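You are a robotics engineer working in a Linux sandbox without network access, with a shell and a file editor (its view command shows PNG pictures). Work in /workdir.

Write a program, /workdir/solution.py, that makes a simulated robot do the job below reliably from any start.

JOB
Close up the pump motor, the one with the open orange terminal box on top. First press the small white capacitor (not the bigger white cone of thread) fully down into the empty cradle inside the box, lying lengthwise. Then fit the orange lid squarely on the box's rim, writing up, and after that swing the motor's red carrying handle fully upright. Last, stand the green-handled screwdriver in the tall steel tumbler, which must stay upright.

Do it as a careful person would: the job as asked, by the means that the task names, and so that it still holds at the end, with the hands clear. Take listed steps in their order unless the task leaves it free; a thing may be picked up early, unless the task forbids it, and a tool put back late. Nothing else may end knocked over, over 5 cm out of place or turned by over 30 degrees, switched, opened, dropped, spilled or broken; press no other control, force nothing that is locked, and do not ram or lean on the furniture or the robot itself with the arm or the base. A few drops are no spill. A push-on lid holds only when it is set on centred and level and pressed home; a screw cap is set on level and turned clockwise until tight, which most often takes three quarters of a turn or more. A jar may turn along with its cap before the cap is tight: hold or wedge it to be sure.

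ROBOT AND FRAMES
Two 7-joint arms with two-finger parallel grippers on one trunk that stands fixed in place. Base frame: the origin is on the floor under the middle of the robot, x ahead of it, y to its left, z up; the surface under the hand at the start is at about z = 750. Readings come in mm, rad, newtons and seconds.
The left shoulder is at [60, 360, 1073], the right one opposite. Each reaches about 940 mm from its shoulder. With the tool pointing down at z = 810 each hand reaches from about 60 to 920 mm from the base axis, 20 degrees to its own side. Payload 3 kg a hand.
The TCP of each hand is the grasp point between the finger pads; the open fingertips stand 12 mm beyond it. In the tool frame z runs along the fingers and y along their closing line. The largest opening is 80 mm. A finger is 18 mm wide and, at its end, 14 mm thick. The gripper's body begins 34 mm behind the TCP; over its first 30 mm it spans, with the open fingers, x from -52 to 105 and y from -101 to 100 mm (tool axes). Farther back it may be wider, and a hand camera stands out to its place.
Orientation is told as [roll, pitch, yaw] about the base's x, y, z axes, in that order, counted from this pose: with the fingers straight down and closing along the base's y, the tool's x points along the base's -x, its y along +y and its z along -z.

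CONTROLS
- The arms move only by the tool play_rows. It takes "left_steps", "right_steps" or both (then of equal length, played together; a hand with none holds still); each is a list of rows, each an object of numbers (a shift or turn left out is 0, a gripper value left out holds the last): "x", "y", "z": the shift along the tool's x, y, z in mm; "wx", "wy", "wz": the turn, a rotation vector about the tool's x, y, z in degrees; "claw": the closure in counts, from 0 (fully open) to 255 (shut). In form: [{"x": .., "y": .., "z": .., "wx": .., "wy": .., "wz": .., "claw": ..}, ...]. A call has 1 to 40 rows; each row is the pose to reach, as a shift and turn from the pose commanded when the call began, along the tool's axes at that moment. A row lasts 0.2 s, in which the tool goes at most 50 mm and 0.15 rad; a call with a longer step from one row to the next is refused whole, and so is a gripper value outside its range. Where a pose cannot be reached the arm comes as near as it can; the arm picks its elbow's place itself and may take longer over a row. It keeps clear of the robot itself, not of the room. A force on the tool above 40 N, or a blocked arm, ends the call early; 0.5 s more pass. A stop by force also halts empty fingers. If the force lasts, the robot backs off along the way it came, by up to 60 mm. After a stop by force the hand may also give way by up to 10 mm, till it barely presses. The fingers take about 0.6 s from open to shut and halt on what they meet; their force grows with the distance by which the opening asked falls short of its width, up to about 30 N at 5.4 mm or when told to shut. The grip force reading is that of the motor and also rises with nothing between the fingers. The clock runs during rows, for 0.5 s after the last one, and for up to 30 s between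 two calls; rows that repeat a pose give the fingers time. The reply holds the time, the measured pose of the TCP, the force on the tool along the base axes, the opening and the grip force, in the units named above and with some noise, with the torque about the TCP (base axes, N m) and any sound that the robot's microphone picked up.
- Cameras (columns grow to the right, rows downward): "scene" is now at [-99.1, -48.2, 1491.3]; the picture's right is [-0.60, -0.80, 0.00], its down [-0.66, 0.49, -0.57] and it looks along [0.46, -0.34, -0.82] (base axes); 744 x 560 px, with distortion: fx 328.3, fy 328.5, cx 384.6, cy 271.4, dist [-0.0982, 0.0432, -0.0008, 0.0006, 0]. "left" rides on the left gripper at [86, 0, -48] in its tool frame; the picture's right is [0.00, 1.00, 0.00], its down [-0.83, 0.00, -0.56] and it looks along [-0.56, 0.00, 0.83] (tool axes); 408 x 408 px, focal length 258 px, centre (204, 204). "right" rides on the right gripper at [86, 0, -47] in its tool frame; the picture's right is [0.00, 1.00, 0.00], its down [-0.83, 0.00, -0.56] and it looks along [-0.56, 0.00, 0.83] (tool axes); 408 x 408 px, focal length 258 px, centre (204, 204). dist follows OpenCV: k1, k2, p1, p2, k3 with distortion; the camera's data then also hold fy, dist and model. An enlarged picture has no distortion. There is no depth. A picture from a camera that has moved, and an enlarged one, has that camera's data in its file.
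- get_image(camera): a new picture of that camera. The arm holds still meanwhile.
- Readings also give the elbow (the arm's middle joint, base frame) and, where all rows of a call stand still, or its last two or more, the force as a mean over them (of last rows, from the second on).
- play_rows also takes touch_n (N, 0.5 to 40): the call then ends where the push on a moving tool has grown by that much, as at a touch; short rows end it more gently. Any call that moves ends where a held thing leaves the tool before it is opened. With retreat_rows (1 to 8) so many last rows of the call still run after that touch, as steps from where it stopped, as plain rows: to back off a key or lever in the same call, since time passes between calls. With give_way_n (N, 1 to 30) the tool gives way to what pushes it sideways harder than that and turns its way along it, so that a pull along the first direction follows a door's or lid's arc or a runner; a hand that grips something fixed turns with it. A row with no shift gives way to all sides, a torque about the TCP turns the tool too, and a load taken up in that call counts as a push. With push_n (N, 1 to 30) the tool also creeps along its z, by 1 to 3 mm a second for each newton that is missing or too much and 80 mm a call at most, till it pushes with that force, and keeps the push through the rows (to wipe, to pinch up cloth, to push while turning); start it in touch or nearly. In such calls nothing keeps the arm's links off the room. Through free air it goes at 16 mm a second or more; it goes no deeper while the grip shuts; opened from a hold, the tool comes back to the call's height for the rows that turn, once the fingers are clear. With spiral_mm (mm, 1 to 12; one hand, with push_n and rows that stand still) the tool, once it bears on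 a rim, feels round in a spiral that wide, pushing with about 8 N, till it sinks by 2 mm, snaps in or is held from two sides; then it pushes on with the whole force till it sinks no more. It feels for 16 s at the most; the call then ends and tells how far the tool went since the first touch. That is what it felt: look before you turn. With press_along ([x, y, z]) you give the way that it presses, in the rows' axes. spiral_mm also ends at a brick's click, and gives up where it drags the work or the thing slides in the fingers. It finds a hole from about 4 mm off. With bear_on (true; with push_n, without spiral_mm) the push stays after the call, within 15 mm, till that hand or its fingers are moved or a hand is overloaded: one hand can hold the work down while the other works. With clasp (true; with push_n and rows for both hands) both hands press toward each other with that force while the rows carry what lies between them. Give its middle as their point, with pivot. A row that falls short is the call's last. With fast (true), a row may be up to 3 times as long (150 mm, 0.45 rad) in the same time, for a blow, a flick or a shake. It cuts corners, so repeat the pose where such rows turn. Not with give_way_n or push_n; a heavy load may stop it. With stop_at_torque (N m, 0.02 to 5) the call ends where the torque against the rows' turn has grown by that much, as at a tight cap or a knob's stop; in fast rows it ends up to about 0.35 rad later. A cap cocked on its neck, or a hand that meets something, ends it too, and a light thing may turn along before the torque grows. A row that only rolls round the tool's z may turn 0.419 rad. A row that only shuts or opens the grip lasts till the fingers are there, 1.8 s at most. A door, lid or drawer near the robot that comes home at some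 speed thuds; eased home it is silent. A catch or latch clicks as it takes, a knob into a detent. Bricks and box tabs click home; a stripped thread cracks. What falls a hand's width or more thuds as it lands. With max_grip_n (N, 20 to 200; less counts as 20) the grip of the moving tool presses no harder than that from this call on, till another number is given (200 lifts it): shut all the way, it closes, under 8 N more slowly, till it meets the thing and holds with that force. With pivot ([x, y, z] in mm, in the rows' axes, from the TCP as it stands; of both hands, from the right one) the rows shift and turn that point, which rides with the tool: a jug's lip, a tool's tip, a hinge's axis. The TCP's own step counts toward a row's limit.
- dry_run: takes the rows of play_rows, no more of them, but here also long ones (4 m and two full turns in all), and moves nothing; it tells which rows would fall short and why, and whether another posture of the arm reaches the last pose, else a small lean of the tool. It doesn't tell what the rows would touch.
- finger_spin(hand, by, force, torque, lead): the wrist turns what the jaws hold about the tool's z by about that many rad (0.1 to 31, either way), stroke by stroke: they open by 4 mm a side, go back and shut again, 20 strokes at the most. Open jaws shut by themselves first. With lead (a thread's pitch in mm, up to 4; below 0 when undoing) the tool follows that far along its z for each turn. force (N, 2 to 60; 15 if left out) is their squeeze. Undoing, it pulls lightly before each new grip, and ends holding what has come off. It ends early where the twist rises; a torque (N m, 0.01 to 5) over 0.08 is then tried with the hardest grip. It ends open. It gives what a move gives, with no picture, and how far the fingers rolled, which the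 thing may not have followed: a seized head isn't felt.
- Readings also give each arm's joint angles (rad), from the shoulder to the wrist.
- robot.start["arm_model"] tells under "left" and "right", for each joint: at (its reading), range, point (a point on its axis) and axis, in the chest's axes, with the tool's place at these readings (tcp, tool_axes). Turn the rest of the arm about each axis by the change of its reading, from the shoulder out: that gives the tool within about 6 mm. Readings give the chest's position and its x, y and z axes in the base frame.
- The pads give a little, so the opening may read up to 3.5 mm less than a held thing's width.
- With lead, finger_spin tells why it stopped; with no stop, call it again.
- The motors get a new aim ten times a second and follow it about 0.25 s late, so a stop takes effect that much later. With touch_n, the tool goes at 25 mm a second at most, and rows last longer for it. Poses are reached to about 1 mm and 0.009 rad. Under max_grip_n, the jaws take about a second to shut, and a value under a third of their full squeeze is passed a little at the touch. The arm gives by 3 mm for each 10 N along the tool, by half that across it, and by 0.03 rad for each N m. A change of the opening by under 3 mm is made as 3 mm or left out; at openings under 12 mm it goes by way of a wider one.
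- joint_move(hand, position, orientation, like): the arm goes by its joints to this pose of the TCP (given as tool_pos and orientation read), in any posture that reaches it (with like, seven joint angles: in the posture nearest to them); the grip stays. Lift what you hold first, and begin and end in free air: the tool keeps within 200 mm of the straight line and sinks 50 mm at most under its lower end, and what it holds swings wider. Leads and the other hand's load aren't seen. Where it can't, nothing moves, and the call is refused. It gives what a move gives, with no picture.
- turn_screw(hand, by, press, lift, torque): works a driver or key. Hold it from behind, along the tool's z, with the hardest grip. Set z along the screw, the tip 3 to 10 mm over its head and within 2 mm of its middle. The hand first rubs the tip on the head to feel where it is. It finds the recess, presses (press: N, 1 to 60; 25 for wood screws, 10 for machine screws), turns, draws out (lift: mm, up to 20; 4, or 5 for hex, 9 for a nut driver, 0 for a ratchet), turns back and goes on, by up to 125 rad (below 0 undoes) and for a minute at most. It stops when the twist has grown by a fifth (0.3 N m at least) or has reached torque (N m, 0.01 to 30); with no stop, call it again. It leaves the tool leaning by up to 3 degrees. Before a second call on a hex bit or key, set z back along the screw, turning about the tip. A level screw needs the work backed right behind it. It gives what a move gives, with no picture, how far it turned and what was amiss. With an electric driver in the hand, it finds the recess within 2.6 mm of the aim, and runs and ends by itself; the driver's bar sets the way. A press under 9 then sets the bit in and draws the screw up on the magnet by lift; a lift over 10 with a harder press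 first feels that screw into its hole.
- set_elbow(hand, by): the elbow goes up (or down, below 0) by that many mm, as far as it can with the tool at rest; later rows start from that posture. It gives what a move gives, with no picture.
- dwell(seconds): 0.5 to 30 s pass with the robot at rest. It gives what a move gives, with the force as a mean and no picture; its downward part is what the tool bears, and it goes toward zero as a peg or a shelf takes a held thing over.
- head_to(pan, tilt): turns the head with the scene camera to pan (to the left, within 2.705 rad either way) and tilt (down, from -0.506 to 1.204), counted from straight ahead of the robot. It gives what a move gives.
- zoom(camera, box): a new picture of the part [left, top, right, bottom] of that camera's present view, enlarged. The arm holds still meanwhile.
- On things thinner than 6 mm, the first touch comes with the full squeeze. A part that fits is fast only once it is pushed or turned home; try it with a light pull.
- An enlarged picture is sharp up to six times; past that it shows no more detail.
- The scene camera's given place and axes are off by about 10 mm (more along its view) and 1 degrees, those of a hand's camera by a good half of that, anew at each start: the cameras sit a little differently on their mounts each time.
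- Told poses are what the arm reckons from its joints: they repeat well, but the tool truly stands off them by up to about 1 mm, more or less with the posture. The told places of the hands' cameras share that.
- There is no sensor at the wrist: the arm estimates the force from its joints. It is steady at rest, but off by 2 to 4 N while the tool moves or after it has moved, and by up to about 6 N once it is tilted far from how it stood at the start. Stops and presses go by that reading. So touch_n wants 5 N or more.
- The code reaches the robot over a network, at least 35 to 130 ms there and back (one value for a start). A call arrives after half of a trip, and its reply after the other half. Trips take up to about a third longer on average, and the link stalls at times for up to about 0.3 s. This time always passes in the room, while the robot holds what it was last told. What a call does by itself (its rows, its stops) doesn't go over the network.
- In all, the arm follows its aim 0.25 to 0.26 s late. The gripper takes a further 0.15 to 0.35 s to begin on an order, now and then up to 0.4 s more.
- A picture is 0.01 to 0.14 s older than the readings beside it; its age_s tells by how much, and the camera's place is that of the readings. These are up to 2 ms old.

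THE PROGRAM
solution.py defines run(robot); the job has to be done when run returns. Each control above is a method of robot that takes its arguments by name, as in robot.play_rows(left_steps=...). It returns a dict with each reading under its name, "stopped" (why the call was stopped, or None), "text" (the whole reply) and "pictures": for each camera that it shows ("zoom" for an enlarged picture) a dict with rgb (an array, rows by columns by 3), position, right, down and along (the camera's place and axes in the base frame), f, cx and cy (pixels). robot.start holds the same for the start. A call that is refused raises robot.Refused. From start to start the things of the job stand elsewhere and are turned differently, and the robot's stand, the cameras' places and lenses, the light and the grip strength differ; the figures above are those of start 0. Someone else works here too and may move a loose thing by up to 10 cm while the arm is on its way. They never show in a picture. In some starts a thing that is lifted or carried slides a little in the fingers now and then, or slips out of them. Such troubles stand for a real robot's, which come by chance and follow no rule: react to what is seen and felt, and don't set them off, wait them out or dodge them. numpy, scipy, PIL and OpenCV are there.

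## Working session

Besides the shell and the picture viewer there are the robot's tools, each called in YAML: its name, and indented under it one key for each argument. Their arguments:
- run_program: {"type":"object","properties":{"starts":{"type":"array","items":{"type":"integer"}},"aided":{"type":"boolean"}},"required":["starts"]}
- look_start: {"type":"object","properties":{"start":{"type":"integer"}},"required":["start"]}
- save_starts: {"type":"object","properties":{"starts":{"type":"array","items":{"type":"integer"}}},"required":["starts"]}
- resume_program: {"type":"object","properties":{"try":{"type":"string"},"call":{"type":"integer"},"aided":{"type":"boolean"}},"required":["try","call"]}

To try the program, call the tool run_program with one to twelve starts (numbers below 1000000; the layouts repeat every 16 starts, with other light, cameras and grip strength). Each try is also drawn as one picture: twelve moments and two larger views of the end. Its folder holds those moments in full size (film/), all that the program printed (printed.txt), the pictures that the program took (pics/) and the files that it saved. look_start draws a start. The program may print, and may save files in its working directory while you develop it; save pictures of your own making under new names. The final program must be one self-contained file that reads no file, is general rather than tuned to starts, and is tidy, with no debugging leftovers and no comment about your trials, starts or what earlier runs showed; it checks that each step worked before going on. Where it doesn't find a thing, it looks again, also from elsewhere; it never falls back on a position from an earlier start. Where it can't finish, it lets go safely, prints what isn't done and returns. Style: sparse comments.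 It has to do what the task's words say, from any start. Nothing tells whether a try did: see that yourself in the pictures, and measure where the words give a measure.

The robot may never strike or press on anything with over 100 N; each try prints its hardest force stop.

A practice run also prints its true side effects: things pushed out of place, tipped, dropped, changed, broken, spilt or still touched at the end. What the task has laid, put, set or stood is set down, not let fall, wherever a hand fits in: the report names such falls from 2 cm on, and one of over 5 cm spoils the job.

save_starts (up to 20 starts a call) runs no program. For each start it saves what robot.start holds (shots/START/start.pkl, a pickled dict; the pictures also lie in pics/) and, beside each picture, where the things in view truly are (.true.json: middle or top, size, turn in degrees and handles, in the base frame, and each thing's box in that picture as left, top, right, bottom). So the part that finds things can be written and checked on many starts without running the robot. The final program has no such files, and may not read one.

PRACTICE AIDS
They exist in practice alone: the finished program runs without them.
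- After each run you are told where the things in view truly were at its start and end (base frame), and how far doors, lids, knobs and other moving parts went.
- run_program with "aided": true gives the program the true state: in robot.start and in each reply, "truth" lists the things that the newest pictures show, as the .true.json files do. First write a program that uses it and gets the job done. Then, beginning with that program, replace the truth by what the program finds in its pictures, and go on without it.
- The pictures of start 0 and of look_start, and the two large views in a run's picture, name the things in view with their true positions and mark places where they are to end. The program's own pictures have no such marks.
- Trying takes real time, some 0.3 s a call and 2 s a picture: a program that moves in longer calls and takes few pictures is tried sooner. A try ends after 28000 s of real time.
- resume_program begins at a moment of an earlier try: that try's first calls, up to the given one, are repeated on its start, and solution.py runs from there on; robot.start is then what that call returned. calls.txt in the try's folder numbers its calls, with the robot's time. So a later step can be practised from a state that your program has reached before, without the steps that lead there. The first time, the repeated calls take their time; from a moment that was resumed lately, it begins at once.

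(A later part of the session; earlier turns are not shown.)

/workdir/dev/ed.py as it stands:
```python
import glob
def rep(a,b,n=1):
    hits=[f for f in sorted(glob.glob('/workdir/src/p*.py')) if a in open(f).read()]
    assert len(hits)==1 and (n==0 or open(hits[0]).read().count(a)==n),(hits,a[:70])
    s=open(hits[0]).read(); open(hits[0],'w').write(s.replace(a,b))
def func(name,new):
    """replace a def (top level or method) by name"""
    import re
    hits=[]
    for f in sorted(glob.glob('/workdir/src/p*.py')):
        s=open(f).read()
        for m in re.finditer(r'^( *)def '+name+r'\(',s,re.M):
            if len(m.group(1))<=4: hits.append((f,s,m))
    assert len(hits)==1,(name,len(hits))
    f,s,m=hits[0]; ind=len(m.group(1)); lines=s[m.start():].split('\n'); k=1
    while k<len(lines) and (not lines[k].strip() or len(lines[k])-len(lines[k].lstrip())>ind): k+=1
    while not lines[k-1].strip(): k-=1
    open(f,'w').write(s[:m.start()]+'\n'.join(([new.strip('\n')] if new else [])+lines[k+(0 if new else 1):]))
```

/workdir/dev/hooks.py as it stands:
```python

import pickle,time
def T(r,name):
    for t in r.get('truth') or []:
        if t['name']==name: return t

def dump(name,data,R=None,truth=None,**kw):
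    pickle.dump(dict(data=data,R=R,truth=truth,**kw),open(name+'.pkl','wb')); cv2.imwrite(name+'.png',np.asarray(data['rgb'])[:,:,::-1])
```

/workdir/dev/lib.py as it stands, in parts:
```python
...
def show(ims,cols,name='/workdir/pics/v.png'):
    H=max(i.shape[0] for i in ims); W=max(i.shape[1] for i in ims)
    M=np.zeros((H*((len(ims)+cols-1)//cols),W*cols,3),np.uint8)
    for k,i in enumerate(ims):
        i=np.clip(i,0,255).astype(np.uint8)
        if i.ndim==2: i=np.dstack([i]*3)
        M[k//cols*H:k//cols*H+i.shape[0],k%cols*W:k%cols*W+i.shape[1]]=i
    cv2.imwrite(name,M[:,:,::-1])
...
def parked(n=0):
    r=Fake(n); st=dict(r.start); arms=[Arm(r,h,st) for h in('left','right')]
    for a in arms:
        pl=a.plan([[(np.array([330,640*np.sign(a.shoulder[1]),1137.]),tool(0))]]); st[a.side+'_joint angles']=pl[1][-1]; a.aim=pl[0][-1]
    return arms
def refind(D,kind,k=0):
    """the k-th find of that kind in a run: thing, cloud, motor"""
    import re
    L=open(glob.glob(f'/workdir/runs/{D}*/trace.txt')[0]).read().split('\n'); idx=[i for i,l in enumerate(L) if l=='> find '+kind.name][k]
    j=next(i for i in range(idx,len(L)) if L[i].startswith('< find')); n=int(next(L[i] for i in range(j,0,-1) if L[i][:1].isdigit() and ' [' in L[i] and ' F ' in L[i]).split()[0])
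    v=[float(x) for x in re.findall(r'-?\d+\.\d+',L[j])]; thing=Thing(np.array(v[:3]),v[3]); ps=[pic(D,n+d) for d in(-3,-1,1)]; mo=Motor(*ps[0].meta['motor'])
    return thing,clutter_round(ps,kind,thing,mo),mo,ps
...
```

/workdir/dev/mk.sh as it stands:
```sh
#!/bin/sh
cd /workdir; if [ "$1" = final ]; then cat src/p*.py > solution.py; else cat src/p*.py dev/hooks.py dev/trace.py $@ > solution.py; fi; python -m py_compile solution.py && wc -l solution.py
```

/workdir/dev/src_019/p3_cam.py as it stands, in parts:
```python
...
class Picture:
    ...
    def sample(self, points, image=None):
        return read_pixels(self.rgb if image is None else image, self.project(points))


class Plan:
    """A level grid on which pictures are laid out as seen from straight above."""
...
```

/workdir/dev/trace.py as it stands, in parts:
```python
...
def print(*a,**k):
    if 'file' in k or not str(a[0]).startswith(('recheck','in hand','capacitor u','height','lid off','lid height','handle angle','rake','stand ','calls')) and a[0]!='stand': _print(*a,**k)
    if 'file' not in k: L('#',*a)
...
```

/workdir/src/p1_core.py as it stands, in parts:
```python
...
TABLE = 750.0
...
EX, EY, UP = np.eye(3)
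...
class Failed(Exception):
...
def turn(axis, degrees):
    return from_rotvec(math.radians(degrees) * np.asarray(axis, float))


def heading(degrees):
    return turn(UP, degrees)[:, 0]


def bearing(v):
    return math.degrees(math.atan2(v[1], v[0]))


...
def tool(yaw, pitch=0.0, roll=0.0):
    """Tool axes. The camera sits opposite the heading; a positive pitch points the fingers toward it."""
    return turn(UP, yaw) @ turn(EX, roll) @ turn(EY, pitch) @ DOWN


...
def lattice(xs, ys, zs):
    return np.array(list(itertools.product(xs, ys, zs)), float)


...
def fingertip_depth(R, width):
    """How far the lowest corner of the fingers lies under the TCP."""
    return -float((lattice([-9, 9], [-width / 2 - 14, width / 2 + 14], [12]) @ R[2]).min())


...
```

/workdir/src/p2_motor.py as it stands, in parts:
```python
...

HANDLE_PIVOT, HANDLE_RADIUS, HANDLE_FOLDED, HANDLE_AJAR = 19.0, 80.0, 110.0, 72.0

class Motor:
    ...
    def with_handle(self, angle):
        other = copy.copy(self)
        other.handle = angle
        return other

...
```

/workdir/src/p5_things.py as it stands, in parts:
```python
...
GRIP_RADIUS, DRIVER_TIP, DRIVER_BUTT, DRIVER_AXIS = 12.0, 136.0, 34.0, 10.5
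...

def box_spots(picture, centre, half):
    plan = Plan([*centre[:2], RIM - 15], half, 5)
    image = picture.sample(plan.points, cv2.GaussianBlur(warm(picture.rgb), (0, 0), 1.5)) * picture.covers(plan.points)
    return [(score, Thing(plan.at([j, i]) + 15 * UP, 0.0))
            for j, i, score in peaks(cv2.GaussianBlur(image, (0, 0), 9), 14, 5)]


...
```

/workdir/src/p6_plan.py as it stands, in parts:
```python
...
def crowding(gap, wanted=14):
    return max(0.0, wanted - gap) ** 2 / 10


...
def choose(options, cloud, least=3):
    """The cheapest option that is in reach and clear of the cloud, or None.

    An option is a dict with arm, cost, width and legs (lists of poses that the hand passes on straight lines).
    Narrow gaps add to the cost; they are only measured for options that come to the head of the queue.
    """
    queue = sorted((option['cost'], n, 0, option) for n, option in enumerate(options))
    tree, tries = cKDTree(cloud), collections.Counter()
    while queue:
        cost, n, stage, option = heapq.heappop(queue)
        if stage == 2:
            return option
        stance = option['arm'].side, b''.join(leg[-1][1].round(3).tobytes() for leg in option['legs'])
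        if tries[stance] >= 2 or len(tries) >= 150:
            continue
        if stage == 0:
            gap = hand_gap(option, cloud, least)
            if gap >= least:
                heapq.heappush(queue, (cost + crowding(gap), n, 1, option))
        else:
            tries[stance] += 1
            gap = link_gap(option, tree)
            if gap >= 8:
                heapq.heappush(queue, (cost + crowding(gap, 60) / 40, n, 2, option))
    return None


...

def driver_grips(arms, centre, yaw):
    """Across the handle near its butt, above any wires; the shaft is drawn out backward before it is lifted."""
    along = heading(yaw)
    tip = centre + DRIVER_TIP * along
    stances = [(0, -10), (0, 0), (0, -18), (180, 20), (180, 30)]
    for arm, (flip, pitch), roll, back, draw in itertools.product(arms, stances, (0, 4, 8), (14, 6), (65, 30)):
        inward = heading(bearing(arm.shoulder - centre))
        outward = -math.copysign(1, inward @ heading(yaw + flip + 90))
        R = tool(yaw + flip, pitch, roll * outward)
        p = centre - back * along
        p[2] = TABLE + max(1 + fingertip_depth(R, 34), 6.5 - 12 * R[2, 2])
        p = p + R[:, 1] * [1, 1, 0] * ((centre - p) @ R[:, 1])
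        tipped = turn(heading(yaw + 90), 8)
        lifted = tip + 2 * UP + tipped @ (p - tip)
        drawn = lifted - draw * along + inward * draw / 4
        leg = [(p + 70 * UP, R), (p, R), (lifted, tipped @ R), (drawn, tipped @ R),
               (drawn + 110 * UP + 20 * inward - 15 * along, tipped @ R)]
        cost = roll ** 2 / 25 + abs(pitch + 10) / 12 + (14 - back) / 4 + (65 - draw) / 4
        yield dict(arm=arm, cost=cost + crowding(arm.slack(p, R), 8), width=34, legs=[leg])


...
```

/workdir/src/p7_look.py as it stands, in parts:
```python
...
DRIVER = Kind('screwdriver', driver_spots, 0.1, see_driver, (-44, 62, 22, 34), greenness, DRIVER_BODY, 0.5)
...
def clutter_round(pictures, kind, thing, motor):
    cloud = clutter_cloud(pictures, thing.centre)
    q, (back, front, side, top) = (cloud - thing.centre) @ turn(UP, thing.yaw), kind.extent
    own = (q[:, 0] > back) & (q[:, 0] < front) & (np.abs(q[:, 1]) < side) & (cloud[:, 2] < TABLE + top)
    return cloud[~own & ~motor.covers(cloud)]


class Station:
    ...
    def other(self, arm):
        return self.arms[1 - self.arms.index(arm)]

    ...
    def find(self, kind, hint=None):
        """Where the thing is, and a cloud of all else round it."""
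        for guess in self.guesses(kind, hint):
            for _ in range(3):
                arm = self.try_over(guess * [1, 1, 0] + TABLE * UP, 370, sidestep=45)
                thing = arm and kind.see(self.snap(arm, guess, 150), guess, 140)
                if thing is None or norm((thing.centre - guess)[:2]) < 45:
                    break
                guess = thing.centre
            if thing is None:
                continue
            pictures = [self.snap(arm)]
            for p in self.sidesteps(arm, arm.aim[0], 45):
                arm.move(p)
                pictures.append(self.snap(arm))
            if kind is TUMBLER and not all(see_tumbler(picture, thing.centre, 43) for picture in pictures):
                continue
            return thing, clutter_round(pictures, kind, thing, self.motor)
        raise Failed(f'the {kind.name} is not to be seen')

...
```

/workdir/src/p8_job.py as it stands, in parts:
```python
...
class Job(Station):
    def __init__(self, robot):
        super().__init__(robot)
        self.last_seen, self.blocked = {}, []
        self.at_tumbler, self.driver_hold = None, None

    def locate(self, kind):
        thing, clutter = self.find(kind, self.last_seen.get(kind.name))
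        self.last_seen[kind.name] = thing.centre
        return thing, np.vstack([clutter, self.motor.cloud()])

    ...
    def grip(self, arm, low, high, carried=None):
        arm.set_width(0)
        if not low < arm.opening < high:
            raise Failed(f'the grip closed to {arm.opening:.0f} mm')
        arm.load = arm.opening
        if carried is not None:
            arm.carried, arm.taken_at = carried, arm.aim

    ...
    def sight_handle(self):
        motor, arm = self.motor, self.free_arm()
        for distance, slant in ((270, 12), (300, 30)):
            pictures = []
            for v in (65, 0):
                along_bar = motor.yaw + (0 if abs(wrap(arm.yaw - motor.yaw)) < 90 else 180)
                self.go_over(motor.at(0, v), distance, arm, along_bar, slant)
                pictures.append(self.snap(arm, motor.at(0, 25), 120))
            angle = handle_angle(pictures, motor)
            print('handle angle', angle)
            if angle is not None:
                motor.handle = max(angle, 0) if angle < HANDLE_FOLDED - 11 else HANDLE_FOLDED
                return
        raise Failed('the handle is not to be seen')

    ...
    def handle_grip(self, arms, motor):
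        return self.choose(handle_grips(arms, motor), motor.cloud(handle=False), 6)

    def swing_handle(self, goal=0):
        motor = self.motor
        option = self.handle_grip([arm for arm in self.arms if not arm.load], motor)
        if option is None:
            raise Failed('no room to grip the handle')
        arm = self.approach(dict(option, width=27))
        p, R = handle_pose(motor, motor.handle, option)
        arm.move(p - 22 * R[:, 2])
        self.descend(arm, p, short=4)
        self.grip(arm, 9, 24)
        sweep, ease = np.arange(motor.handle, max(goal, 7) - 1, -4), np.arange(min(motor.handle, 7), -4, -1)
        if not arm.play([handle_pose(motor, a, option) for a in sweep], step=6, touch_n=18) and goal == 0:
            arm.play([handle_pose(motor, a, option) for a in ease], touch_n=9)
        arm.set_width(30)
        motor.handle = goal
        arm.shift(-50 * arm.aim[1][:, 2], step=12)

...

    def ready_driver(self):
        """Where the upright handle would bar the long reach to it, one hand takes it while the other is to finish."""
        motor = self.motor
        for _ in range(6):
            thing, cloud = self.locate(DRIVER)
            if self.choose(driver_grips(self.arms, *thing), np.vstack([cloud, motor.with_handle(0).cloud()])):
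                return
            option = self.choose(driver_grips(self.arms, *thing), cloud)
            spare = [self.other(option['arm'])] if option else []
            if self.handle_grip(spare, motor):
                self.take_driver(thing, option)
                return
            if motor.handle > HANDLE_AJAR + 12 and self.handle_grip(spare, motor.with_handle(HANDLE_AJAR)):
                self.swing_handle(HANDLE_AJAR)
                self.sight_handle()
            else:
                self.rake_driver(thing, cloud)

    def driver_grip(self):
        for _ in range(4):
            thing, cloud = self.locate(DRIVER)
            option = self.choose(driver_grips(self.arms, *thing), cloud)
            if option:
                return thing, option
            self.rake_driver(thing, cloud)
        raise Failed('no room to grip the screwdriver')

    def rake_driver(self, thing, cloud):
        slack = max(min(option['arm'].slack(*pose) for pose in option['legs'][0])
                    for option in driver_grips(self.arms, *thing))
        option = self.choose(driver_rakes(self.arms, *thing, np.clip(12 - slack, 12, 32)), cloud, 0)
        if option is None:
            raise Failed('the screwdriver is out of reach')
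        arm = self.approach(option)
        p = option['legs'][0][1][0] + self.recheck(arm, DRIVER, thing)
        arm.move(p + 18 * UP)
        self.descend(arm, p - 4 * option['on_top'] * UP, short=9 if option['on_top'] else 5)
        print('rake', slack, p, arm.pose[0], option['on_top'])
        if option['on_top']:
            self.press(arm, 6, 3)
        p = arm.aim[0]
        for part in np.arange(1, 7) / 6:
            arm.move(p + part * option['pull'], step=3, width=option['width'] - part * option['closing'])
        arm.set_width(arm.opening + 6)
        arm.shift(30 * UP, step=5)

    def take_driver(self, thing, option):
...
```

View /workdir/pics/v.png

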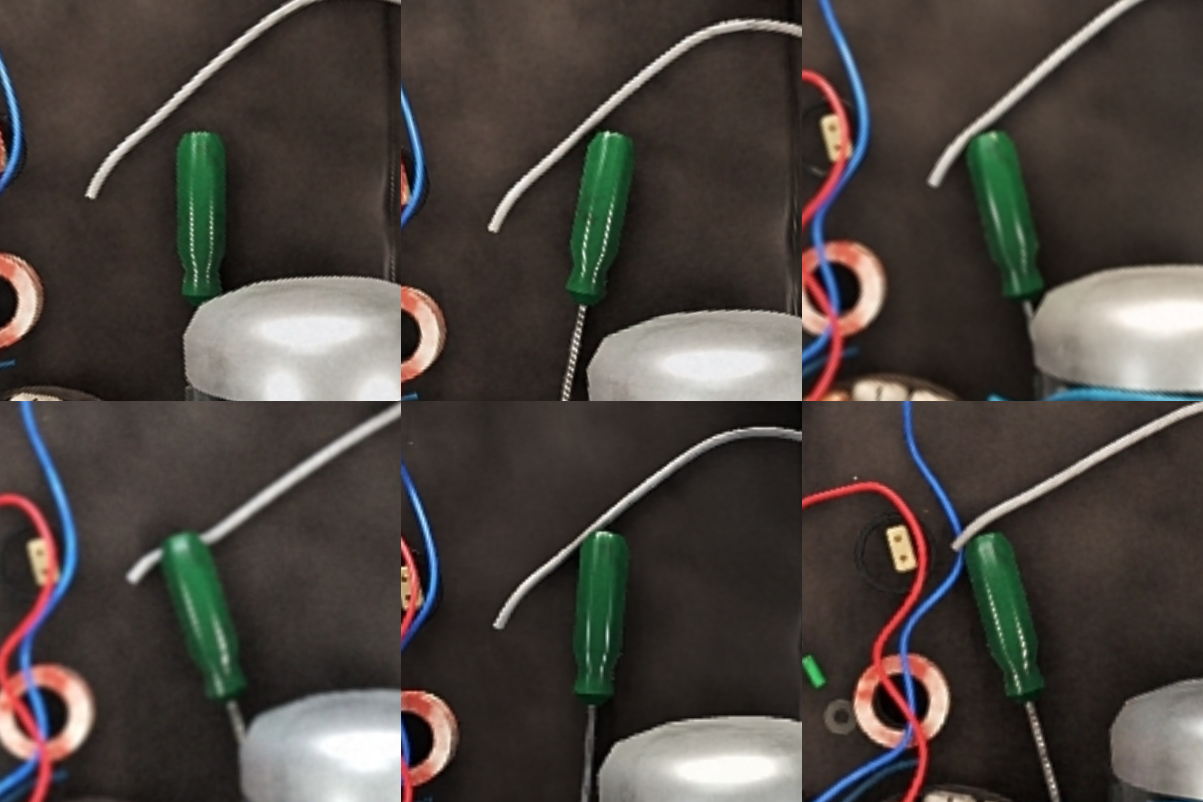

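```bash
cd /workdir/dev && cat > e.py <<'E'
from ed import *
rep('''def box_spots(picture''','''def wires_by(picture, driver):
    """Points, a square millimetre each, of thin bright things that lie beside the driver's handle."""
    plan = Plan([*driver.centre[:2], TABLE + 6], 50, 1.0, driver.yaw)
    light = np.log(picture.sample(plan.points).max(-1) + 20)
    thin = cv2.morphologyEx(light, cv2.MORPH_TOPHAT, np.ones((11, 11), np.uint8)) > 0.45
    thin[np.abs(np.arange(-50, 51)) < GRIP_RADIUS + 2] = False
    return plan.points[thin]


def box_spots(picture''')
func('driver_grips','''
def driver_grips(arms, centre, yaw, wires):
    """Across the handle near its butt, clear of wires; the shaft is drawn out backward before it is lifted."""
    along = heading(yaw)
    tip = centre + DRIVER_TIP * along
    stances = [(0, -10), (0, 0), (0, -18), (180, 20), (180, 30)]
    beside = (wires - centre) @ turn(UP, yaw)
    for arm, (flip, pitch), roll, back, draw in itertools.product(arms, stances, (0, 4, 8), (14, 6, -2), (65, 30)):
        inward = heading(bearing(arm.shoulder - centre))
        outward = -math.copysign(1, inward @ heading(yaw + flip + 90))
        R = tool(yaw + flip, pitch, roll * outward)
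        p = centre - back * along
        p[2] = TABLE + max(1 + fingertip_depth(R, 34), 6.5 - 12 * R[2, 2])
        p = p + R[:, 1] * [1, 1, 0] * ((centre - p) @ R[:, 1])
        tipped = turn(heading(yaw + 90), 8)
        lifted = tip + 2 * UP + tipped @ (p - tip)
        drawn = lifted - draw * along + inward * draw / 4
        leg = [(p + 70 * UP, R), (p, R), (lifted, tipped @ R), (drawn, tipped @ R),
               (drawn + 110 * UP + 20 * inward - 15 * along, tipped @ R)]
        trodden = np.abs(beside[np.abs(beside[:, 0] - (p + 12 * R[:, 2] - centre) @ along) < 10, 1])
        tangle = (trodden < 19).sum() / 6 + (trodden < 31).sum() / 20
        cost = roll ** 2 / 25 + abs(pitch + 10) / 12 + (14 - back) / 4 + (65 - draw) / 4 + tangle
        yield dict(arm=arm, cost=cost + crowding(arm.slack(p, R), 8), width=34, legs=[leg])
''')
rep("if gap >= 8:","if gap >= 4:")
rep("19.0, 80.0, 110.0, 72.0","19.0, 80.0, 110.0, 84.0")
rep('''        """Where the thing is, and a cloud of all else round it."""''','''        """Where the thing is, a cloud of all else round it, and a picture from above."""''')
rep("return thing, clutter_round(pictures, kind, thing, self.motor)","return thing, clutter_round(pictures, kind, thing, self.motor), pictures[0]")
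rep("thing, clutter = self.find(kind, self.last_seen.get(kind.name))","thing, clutter, self.overhead = self.find(kind, self.last_seen.get(kind.name))")
rep("self.at_tumbler, self.driver_hold = None, None","self.overhead, self.driver_hold = None, None")
rep("for v in (65, 0):","for v in (120, -30):")
rep("sweep, ease = np.arange(motor.handle, max(goal, 7) - 1, -4),","sweep, ease = np.linspace(motor.handle, max(goal - 2, 7), 2 + int((motor.handle - goal) / 4.4)),")
func('ready_driver','''
    def locate_driver(self):
        thing, cloud = self.locate(DRIVER)
        return thing, cloud, list(driver_grips(self.arms, *thing, wires_by(self.overhead, thing)))

    def ready_driver(self):
        """Where the upright handle would bar the long reach to it, one hand takes it and the other does the handle."""
        motor = self.motor
        for _ in range(5):
            thing, cloud, grips = self.locate_driver()
            if self.choose(grips, np.vstack([cloud, motor.with_handle(0).cloud()])):
                return
            option = self.choose(grips, cloud)
            if option is None:
                self.rake_driver(thing, cloud, grips)
            elif self.handle_grip([self.other(option['arm'])], motor):
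                self.take_driver(thing, option)
                return
            elif motor.handle > HANDLE_AJAR:
                self.swing_handle(HANDLE_AJAR)
            else:
                return
''')
func('driver_grip','''
    def driver_grip(self):
        for _ in range(4):
            thing, cloud, grips = self.locate_driver()
            option = self.choose(grips, cloud)
            if option:
                return thing, option
            self.rake_driver(thing, cloud, grips)
        raise Failed('the screwdriver is out of reach')
''')
rep('''    def rake_driver(self, thing, cloud):
        slack = max(min(option['arm'].slack(*pose) for pose in option['legs'][0])
                    for option in driver_grips(self.arms, *thing))
''','''    def rake_driver(self, thing, cloud, grips):
        slack = max(min(grip['arm'].slack(*pose) for pose in grip['legs'][0]) for grip in grips)
        if slack > 20:
            raise Failed('no room to grip the screwdriver')
''')
E
python e.py && ./mk.sh && cat > t.py <<'E'
exec(open('/workdir/dev/lib.py').read())
ims=[]
arms=parked()
for D,k in (('024_start54',1),('024_start54',2),('023_start62',2),('023_start56',2),('023_start48',2),('024_start27',4),('024_start75',2),('024_start75',4)):
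    th,cl,mo,ps=refind(D,DRIVER,k); mo.lid_on=True; mo.handle=84 if '75' in D or '27' in D else 110
    w=wires_by(ps[0],th); pl=Plan([*th.centre[:2],TABLE+6],70,0.4); im=ps[0].sample(pl.points).copy()
    for q in w: cv2.circle(im,tuple(np.round((q-pl.centre)[:2]/0.4+pl.count).astype(int).tolist()),0,(255,0,255),-1)
    g=list(driver_grips(arms,*th,w)); o=choose(g,np.vstack([cl,mo.cloud()]))
    if o:
        p,R=o['legs'][0][1]; print(D,k,o['arm'].side,round(o['cost'],1),(p-th.centre)@heading(th.yaw),o['arm'].slack(p,R))
        for s in(1,-1):
            c=p+lattice([-9,9],[17*s,31*s],[12])@R.T; cv2.polylines(im,[cv2.convexHull(np.round((c-pl.centre)[:,:2]/0.4+pl.count).astype(np.int32))],True,(255,255,0))
    else: print(D,k,None)
    ims.append(im[::-1])
show(ims,4)
E
python t.py
```

```text
1827 solution.py
024_start54 1 left 3.2 -13.999999999999995 11.308177895076255
024_start54 2 left 6.7 -14.000000000000005 4.460414314337868
023_start62 2 left 3.7 -13.999999999999984 8.187610749166765
023_start56 2 right 5.1 -13.999999999999979 10.030495559836254
023_start48 2 right 2.4 -6.000000000000008 72.02471951804762
024_start27 4 right 7.6 2.000000000000037 6.444270038745003
024_start75 2 right 7.4 2.0000000000000036 11.707483628037153
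024_start75 4 right 5.5 1.9999999999999885 10.358822155642542
```

View /workdir/pics/v.png

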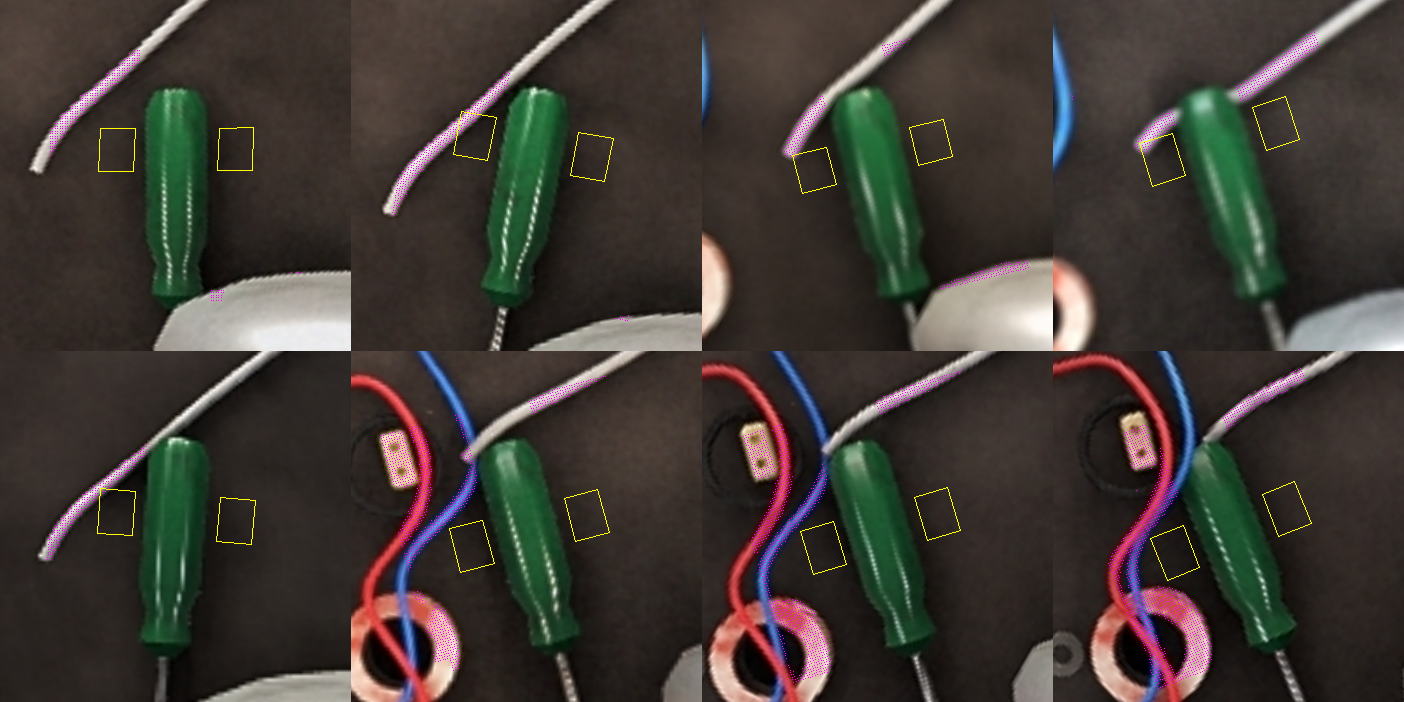

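```bash
cd /workdir && sed -i 's|tangle = (trodden < 19).sum() / 6 + (trodden < 31).sum() / 20|tangle = ((trodden < 19).sum() + (trodden < 31).sum()) / 8|' src/p6_plan.py && dev/mk.sh && cat > dev/sum.py <<'E'
"""one line per run: key measures from the trace"""
import sys,glob,re
for d in sorted(glob.glob(f'/workdir/runs/{sys.argv[1]}*')):
    try: L=open(d+'/trace.txt').read().split('\n')
    except Exception: continue
    out=[]
    for l in L:
        if l.startswith('# '):
            t=l[2:]
            for a,b in (('capacitor u','u'),('askew','a'),('lid height','LH'),('lid off','LO'),('handle angle','HA'),('stand overlap','SO'),('height','h'),('share','s')): t=t.replace(a,b)
            if t.startswith('recheck'): t='r'+t.split()[1]
            if t.startswith('rake'): t='RAKE'
            if t.startswith('stand '): t='st '+' '.join('%.0f'%float(x) for x in re.findall(r'-?\d+\.\d*',t))+t.split()[1][0]
            if t.startswith('in hand'): t='ih'+re.sub(r'\s+',' ',t[t.rfind('['):])
            out.append(re.sub(r'\s+',' ',t))
        elif 'passed' in l: out.append('FORCE@'+l.split()[0])
    print(d.split('/')[-1],' | '.join(out))
E
python dev/sum.py 024
```

```text
1827 solution.py
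024_start27 r0.90 | ih[-0.3 -0. 1.3] s 0.44 | u -3.2 v 0.1 a 0.2 | h 0.5 | u -2.7 v 0.2 a 0.2 | r0.82 | r0.77 | LO [0.7 0.3 0. ] a -0.8 | LH 0.7 0.5 | LO [ 1. -0.2 0. ] a 0.1 | r0.73 | ready_driver: something is in the way of the hand | r0.87 | RAKE | r0.73 | RAKE | HA 79.0 | r0.82 | HA 93.0 | HA 0.0 | ih[0.6 1.6 0.3] s 0.78 | st 0 -1 -2T | SO 0.90 | calls 269 time 505
024_start51 r0.98 | ih[ 4.2 -0. -1.9] s 0.39 | u -4.0 v -0.7 a 2.2 | h 0.4 | u -3.8 v -0.6 a 2.1 | r0.81 | r0.79 | LO [-1.9 0.9 0. ] a -0.7 | LH 2.0 0.5 | LO [ 0.8 -0.4 0. ] a -0.0 | HA 105.0 | HA 6.0 | HA 0.0 | r0.91 | ih[-4.7 -6.5 2.9] s 0.79 | st 0 1 -5T | SO 0.85 | calls 194 time 358
024_start52 r1.00 | ih[-0.1 0. -4.5] s 0.81 | u -3.3 v -1.0 a -0.3 | h 4.9 | u -3.2 v -0.0 a 0.4 | h 0.0 | u -3.4 v 0.4 a 0.4 | r0.72 | LO [-1.9 0.2 0. ] a -0.6 | LH 2.0 0.1 | LO [ 0.5 -0.1 0. ] a -0.2 | HA 106.0 | HA 0.0 | r0.87 | ih[-1. -6.1 6. ] s 0.82 | st 1 1 -1T | SO 0.86 | calls 179 time 310
024_start53 r0.96 | ih[-1.9 0. -3.6] s 0.88 | u -3.2 v 0.5 a -0.2 | h 0.3 | u -3.0 v 0.8 a -0.2 | r0.74 | LO [-2. -0.4 0. ] a -0.1 | LH 2.1 0.4 | LO [ 0.9 -0.2 0. ] a -0.0 | HA 103.0 | HA 0.0 | r0.76 | ih[-2.1 0.9 -3. ] s 0.67 | st 0 -0 -0T | SO 0.86 | calls 173 time 319
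024_start54 r0.98 | ih[-0.9 -0. 7.2] s 0.52 | u -3.8 v 1.6 a 0.0 | h 4.4 | u -3.8 v 1.3 a 0.1 | h 5.0 | u -4.8 v 1.2 a -0.3 | h 0.6 | u -4.3 v 0.7 a -0.6 | r0.63 | LO [-0.7 0.5 0. ] a 0.2 | LH 0.0 0.2 | LO [0.6 0.6 0. ] a -0.0 | HA 104.0 | HA 1.0 | r0.91 | stand_driver: it slipped out of the fingers | SO 0.00 | r0.88 | stand_driver: something is in the way of the hand | SO 0.00 | r0.93 | ih[14.5 -7.2 -5.3] s 0.67 | ih[-0.1 0.7 0.2] s 0.71 | st 0 -0 12T | SO 0.85 | calls 252 time 451
024_start75 r0.98 | ih[-1.2 0. 2.9] s 0.64 | u -2.9 v -1.2 a 0.2 | h 4.7 | u -3.6 v -1.1 a 0.0 | h 0.1 | u -2.4 v -0.8 a 0.2 | r0.82 | r0.75 | LO [-1.4 -0.3 0. ] a -0.4 | LH 1.6 0.1 | LO [ 1.1 -0.1 0. ] a 0.0 | r0.76 | RAKE | r0.70 | RAKE | HA 66.0 | r0.69 | RAKE | r0.62 | RAKE | r0.66 | HA None | HA None | raise_handle: the handle is not to be seen | HA None | HA None | raise_handle: the handle is not to be seen | HA None | HA None | raise_handle: the handle is not to be seen | HA None | HA None | raise_handle: the handle is not to be seen | Not done: the handle, the screwdriver | calls 283 time 503
```

run_program:
  starts: [75,91,107,72,88,66]
  aided: true

```text
start 75: the program ran to its end; ended at 453 s after 239 calls; force stops 0; side effects: none; picture: runs/025_start75/film.png
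truly, at the start (base frame, mm): new capacitor middle [750.0, 18.0, 766.0], turned -90.0 degrees; capacitor cradle top [565.0, -132.0, 869.0], turned -79.0 degrees; terminal box lid middle [545.0, 28.0, 763.0], turned 14.0 degrees; terminal box rim top [579.0, -129.0, 902.0], turned -79.0 degrees; carrying handle middle [636.0, -118.0, 862.0], turned to -110.0 degrees (shut -110.0, open 0.0); green screwdriver middle [900.0, -189.0, 760.0], turned -90.0 degrees; steel tumbler middle [535.0, -405.0, 807.0], turned 9.0 degrees; motor fan middle [566.0, -60.0, 812.0], turned to 0.0 degrees (shut 0.0, open 360.0); white thread middle [516.0, -353.0, 751.0]; thick cotton string middle [549.0, -342.0, 752.0]; pump motor middle [583.0, -148.0, 826.0], turned -79.0 degrees; black motor cable middle [645.0, -94.0, 809.0]; long tie bolt middle [614.0, -418.0, 753.0], turned -126.0 degrees; thin wire offcut middle [634.0, -420.0, 757.0]; 13 mm steel nut middle [530.0, 145.0, 753.0], turned -90.0 degrees; casing bolt middle [546.0, 161.0, 753.0], turned 124.0 degrees
truly, at the end (base frame, mm): capacitor cradle top [565.0, -132.0, 869.0], turned -79.0 degrees; terminal box lid middle [579.0, -130.0, 912.0], turned 101.0 degrees; terminal box rim top [579.0, -129.0, 902.0], turned -79.0 degrees; carrying handle middle [579.0, -129.0, 945.0], turned to -0.2 degrees (shut -110.0, open 0.0); green screwdriver middle [544.0, -409.0, 833.0], turned 144.0 degrees; steel tumbler middle [535.0, -405.0, 807.0], turned 9.0 degrees
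truly, parts that move: carrying handle turns from -110 (shut) to 0 (open) degrees: -110 at the start, -110 to 0 on the way, -0.2 at the end; motor fan turns from 0 (shut) to 360 (open) degrees: 0 at the start, 0 to 0 on the way, -0 at the end; pliers handle turns from 0 (shut) to 30 (open) degrees: -0 at the start, -0 to -0 on the way, -0 at the end; cooler motor shaft turns from 0 (shut) to 360 (open) degrees: -0 at the start, -0 to -0 on the way, 0 at the end

start 91: the program ran to its end; ended at 497 s after 257 calls; force stops 0; side effects: none; picture: runs/025_start91/film.png
truly, at the start (base frame, mm): new capacitor middle [750.0, 18.0, 766.0], turned -90.0 degrees; capacitor cradle top [565.0, -132.0, 869.0], turned -79.0 degrees; terminal box lid middle [545.0, 28.0, 763.0], turned 14.0 degrees; terminal box rim top [579.0, -129.0, 902.0], turned -79.0 degrees; carrying handle middle [636.0, -118.0, 862.0], turned to -110.0 degrees (shut -110.0, open 0.0); green screwdriver middle [900.0, -189.0, 760.0], turned -90.0 degrees; steel tumbler middle [535.0, -405.0, 807.0], turned 10.0 degrees; motor fan middle [566.0, -60.0, 812.0], turned to 0.0 degrees (shut 0.0, open 360.0); 13 mm steel nut middle [530.0, 145.0, 753.0], turned -90.0 degrees; casing bolt middle [546.0, 161.0, 753.0], turned 124.0 degrees; thin wire offcut middle [625.0, -421.0, 755.0]; thin wire offcut middle [634.0, -420.0, 757.0]; long tie bolt middle [614.0, -418.0, 753.0], turned -126.0 degrees; combination spanner middle [628.0, -454.0, 754.0], turned -107.0 degrees; rusty casing bolt middle [564.0, 173.0, 753.0], turned 90.0 degrees; black motor cable middle [645.0, -94.0, 809.0]
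truly, at the end (base frame, mm): capacitor cradle top [565.0, -132.0, 869.0], turned -79.0 degrees; terminal box lid middle [578.0, -128.0, 912.0], turned 101.0 degrees; terminal box rim top [579.0, -129.0, 902.0], turned -79.0 degrees; carrying handle middle [579.0, -129.0, 945.0], turned to -0.0 degrees (shut -110.0, open 0.0); green screwdriver middle [544.0, -409.0, 833.0], turned 149.0 degrees; steel tumbler middle [535.0, -405.0, 807.0], turned 10.0 degrees
truly, parts that move: carrying handle turns from -110 (shut) to 0 (open) degrees: -110 at the start, -110 to 0 on the way, -0 at the end; motor fan turns from 0 (shut) to 360 (open) degrees: 0 at the start, 0 to 0.1 on the way, 0 at the end; pliers handle turns from 0 (shut) to 30 (open) degrees: -0 at the start, -0 to -0 on the way, -0 at the end; cooler motor shaft turns from 0 (shut) to 360 (open) degrees: 0 at the start, 0 to 0 on the way, 0 at the end
raise_handle: the grip closed to 0 mm
raise_handle: it slipped out of the fingers

start 107: the program ran to its end; ended at 491 s after 258 calls; force stops 0; side effects: none; picture: runs/025_start107/film.png
truly, at the start (base frame, mm): new capacitor middle [750.0, 18.0, 766.0], turned -90.0 degrees; capacitor cradle top [565.0, -132.0, 869.0], turned -79.0 degrees; terminal box lid middle [545.0, 28.0, 763.0], turned 14.0 degrees; terminal box rim top [579.0, -129.0, 902.0], turned -79.0 degrees; carrying handle middle [636.0, -118.0, 862.0], turned to -110.0 degrees (shut -110.0, open 0.0); green screwdriver middle [900.0, -189.0, 760.0], turned -90.0 degrees; steel tumbler middle [535.0, -405.0, 807.0], turned 10.0 degrees; pump motor middle [583.0, -147.0, 826.0], turned -79.0 degrees; lid screw middle [550.0, -305.0, 753.0],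 turned 2.0 degrees; lid screw middle [574.0, -312.0, 753.0], turned -68.0 degrees; thick cotton string middle [549.0, -342.0, 752.0]; white thread middle [517.0, -353.0, 751.0]; pliers handle middle [652.0, -271.0, 756.0], turned to -0.0 degrees (shut 0.0, open 30.0); red pliers middle [672.0, -287.0, 756.0], turned -151.0 degrees; motor fan middle [566.0, -60.0, 812.0], turned to 0.0 degrees (shut 0.0, open 360.0); long tie bolt middle [614.0, -418.0, 753.0], turned -126.0 degrees
truly, at the end (base frame, mm): capacitor cradle top [565.0, -132.0, 869.0], turned -79.0 degrees; terminal box lid middle [579.0, -130.0, 912.0], turned 101.0 degrees; terminal box rim top [579.0, -129.0, 902.0], turned -79.0 degrees; carrying handle middle [579.0, -129.0, 945.0], turned to -0.4 degrees (shut -110.0, open 0.0); green screwdriver middle [542.0, -411.0, 833.0], turned 128.0 degrees; steel tumbler middle [535.0, -405.0, 807.0], turned 10.0 degrees
truly, parts that move: carrying handle turns from -110 (shut) to 0 (open) degrees: -110 at the start, -110 to -0 on the way, -0.4 at the end; pliers handle turns from 0 (shut) to 30 (open) degrees: -0 at the start, -0 to -0 on the way, -0 at the end; motor fan turns from 0 (shut) to 360 (open) degrees: 0 at the start, 0 to 0 on the way, -0 at the end; cooler motor shaft turns from 0 (shut) to 360 (open) degrees: -0 at the start, -0 to -0 on the way, 0 at the end

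start 72: the program ran to its end; ended at 412 s after 216 calls; force stops 0; side effects: none; picture: runs/025_start72/film.png
truly, at the start (base frame, mm): new capacitor middle [700.0, 68.0, 766.0], turned -90.0 degrees; capacitor cradle top [515.0, -82.0, 869.0], turned -79.0 degrees; terminal box lid middle [502.0, 69.0, 763.0], turned -176.0 degrees; terminal box rim top [529.0, -79.0, 902.0], turned -79.0 degrees; carrying handle middle [586.0, -68.0, 862.0], turned to -110.0 degrees (shut -110.0, open 0.0); green screwdriver middle [850.0, -139.0, 760.0], turned -90.0 degrees; steel tumbler middle [486.0, -416.0, 807.0], turned -84.0 degrees; motor fan middle [516.0, -10.0, 812.0], turned to 0.0 degrees (shut 0.0, open 360.0); stepped coil former middle [713.0, 349.0, 817.0], turned -90.0 degrees; shaft seal middle [656.0, 133.0, 753.0], turned -90.0 degrees; black motor cable middle [595.0, -44.0, 809.0]; pump motor middle [533.0, -97.0, 826.0], turned -79.0 degrees; ring spanner middle [723.0, 191.0, 754.0], turned 65.0 degrees; casing bolt middle [546.0, 252.0, 753.0], turned -34.0 degrees; rusty casing bolt middle [514.0, 223.0, 753.0], turned 90.0 degrees; thick cotton string middle [499.0, -292.0, 752.0]
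truly, at the end (base frame, mm): capacitor cradle top [515.0, -82.0, 869.0], turned -79.0 degrees; terminal box lid middle [529.0, -79.0, 912.0], turned -79.0 degrees; terminal box rim top [529.0, -79.0, 902.0], turned -79.0 degrees; carrying handle middle [531.0, -79.0, 945.0], turned to -1.8 degrees (shut -110.0, open 0.0); green screwdriver middle [487.0, -426.0, 832.0], turned 114.0 degrees; steel tumbler middle [486.0, -416.0, 807.0], turned -84.0 degrees; yellow screwdriver middle [588.0, -660.0, 762.0], turned 3.0 degrees; 14 mm wrench socket middle [549.0, -593.0, 764.0], turned 129.0 degrees
truly, parts that move: carrying handle turns from -110 (shut) to 0 (open) degrees: -110 at the start, -110 to -0 on the way, -1.8 at the end; motor fan turns from 0 (shut) to 360 (open) degrees: 0 at the start, 0 to 0 on the way, -0 at the end; pliers handle turns from 0 (shut) to 30 (open) degrees: -0 at the start, -0 to -0 on the way, -0 at the end; cooler motor shaft turns from 0 (shut) to 360 (open) degrees: -0 at the start, -0 to -0 on the way, -0 at the end

start 88: the program ran to its end; ended at 439 s after 246 calls; force stops 0; side effects: none; picture: runs/025_start88/film.png
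truly, at the start (base frame, mm): new capacitor middle [700.0, 68.0, 766.0], turned -90.0 degrees; capacitor cradle top [515.0, -82.0, 869.0], turned -79.0 degrees; terminal box lid middle [502.0, 69.0, 763.0], turned -176.0 degrees; terminal box rim top [529.0, -79.0, 902.0], turned -79.0 degrees; carrying handle middle [586.0, -68.0, 862.0], turned to -110.0 degrees (shut -110.0, open 0.0); green screwdriver middle [850.0, -139.0, 760.0], turned -90.0 degrees; steel tumbler middle [486.0, -416.0, 807.0], turned -84.0 degrees; rusty casing bolt middle [514.0, 223.0, 753.0], turned 90.0 degrees; casing bolt middle [496.0, 211.0, 753.0], turned 124.0 degrees; 13 mm steel nut middle [480.0, 195.0, 753.0], turned -90.0 degrees; motor fan middle [516.0, -10.0, 812.0], turned to 0.0 degrees (shut 0.0, open 360.0); casing bolt middle [546.0, 252.0, 753.0], turned -34.0 degrees; brass impeller middle [485.0, 302.0, 757.0], turned -90.0 degrees; cotton string middle [579.0, 304.0, 752.0]; pump motor middle [533.0, -97.0, 826.0], turned -79.0 degrees; cotton string middle [564.0, 319.0, 753.0]
truly, at the end (base frame, mm): capacitor cradle top [515.0, -82.0, 869.0], turned -79.0 degrees; terminal box lid middle [529.0, -80.0, 912.0], turned -79.0 degrees; terminal box rim top [529.0, -79.0, 902.0], turned -79.0 degrees; carrying handle middle [531.0, -79.0, 945.0], turned to -2.0 degrees (shut -110.0, open 0.0); green screwdriver middle [487.0, -426.0, 833.0], turned 130.0 degrees; steel tumbler middle [486.0, -416.0, 807.0], turned -84.0 degrees; yellow screwdriver middle [588.0, -660.0, 762.0], turned 3.0 degrees; 14 mm wrench socket middle [549.0, -593.0, 764.0], turned 129.0 degrees
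truly, parts that move: carrying handle turns from -110 (shut) to 0 (open) degrees: -110 at the start, -110 to 0 on the way, -2 at the end; motor fan turns from 0 (shut) to 360 (open) degrees: 0 at the start, 0 to 0 on the way, -0 at the end; pliers handle turns from 0 (shut) to 30 (open) degrees: -0 at the start, -0 to -0 on the way, -0 at the end; cooler motor shaft turns from 0 (shut) to 360 (open) degrees: -0 at the start, -0 to -0 on the way, -0 at the end
ready_driver: something is in the way of the hand
ready_driver: something is in the way of the hand
ready_driver: something is in the way of the hand

start 66: the program ran to its end; ended at 426 s after 220 calls; force stops 0; side effects: none; picture: runs/025_start66/film.png
truly, at the start (base frame, mm): new capacitor middle [700.0, 168.0, 766.0], turned -90.0 degrees; capacitor cradle top [515.0, 18.0, 869.0], turned -79.0 degrees; terminal box lid middle [496.0, 191.0, 763.0], turned -4.0 degrees; terminal box rim top [529.0, 21.0, 902.0], turned -79.0 degrees; carrying handle middle [586.0, 32.0, 862.0], turned to -110.0 degrees (shut -110.0, open 0.0); green screwdriver middle [850.0, -39.0, 760.0], turned -90.0 degrees; steel tumbler middle [511.0, -286.0, 807.0], turned -90.0 degrees; white thread cone middle [678.0, -197.0, 777.0], turned -69.0 degrees; pump motor middle [533.0, 2.0, 826.0], turned -79.0 degrees; teal wire middle [647.0, -154.0, 760.0]; teal wire middle [650.0, -188.0, 761.0]; red pliers middle [622.0, -137.0, 756.0], turned -151.0 degrees; pliers handle middle [602.0, -121.0, 756.0], turned to -0.0 degrees (shut 0.0, open 30.0); red motor lead middle [704.0, -85.0, 776.0]; lid screw middle [524.0, -162.0, 753.0], turned -68.0 degrees; lid screw middle [500.0, -155.0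, 753.0], turned 2.0 degrees
truly, at the end (base frame, mm): capacitor cradle top [515.0, 18.0, 869.0], turned -79.0 degrees; terminal box lid middle [529.0, 20.0, 912.0], turned -79.0 degrees; terminal box rim top [529.0, 21.0, 902.0], turned -79.0 degrees; carrying handle middle [529.0, 21.0, 945.0], turned to -0.0 degrees (shut -110.0, open 0.0); green screwdriver middle [506.0, -294.0, 833.0], turned 44.0 degrees; steel tumbler middle [511.0, -286.0, 807.0], turned -90.0 degrees; yellow screwdriver middle [588.0, -560.0, 762.0], turned 3.0 degrees
truly, parts that move: carrying handle turns from -110 (shut) to 0 (open) degrees: -110 at the start, -110 to 0 on the way, -0 at the end; pliers handle turns from 0 (shut) to 30 (open) degrees: -0 at the start, -0 to -0 on the way, -0 at the end; motor fan turns from 0 (shut) to 360 (open) degrees: 0 at the start, 0 to 0 on the way, -0 at the end; cooler motor shaft turns from 0 (shut) to 360 (open) degrees: -0 at the start, -0 to -0 on the way, -0 at the end
```

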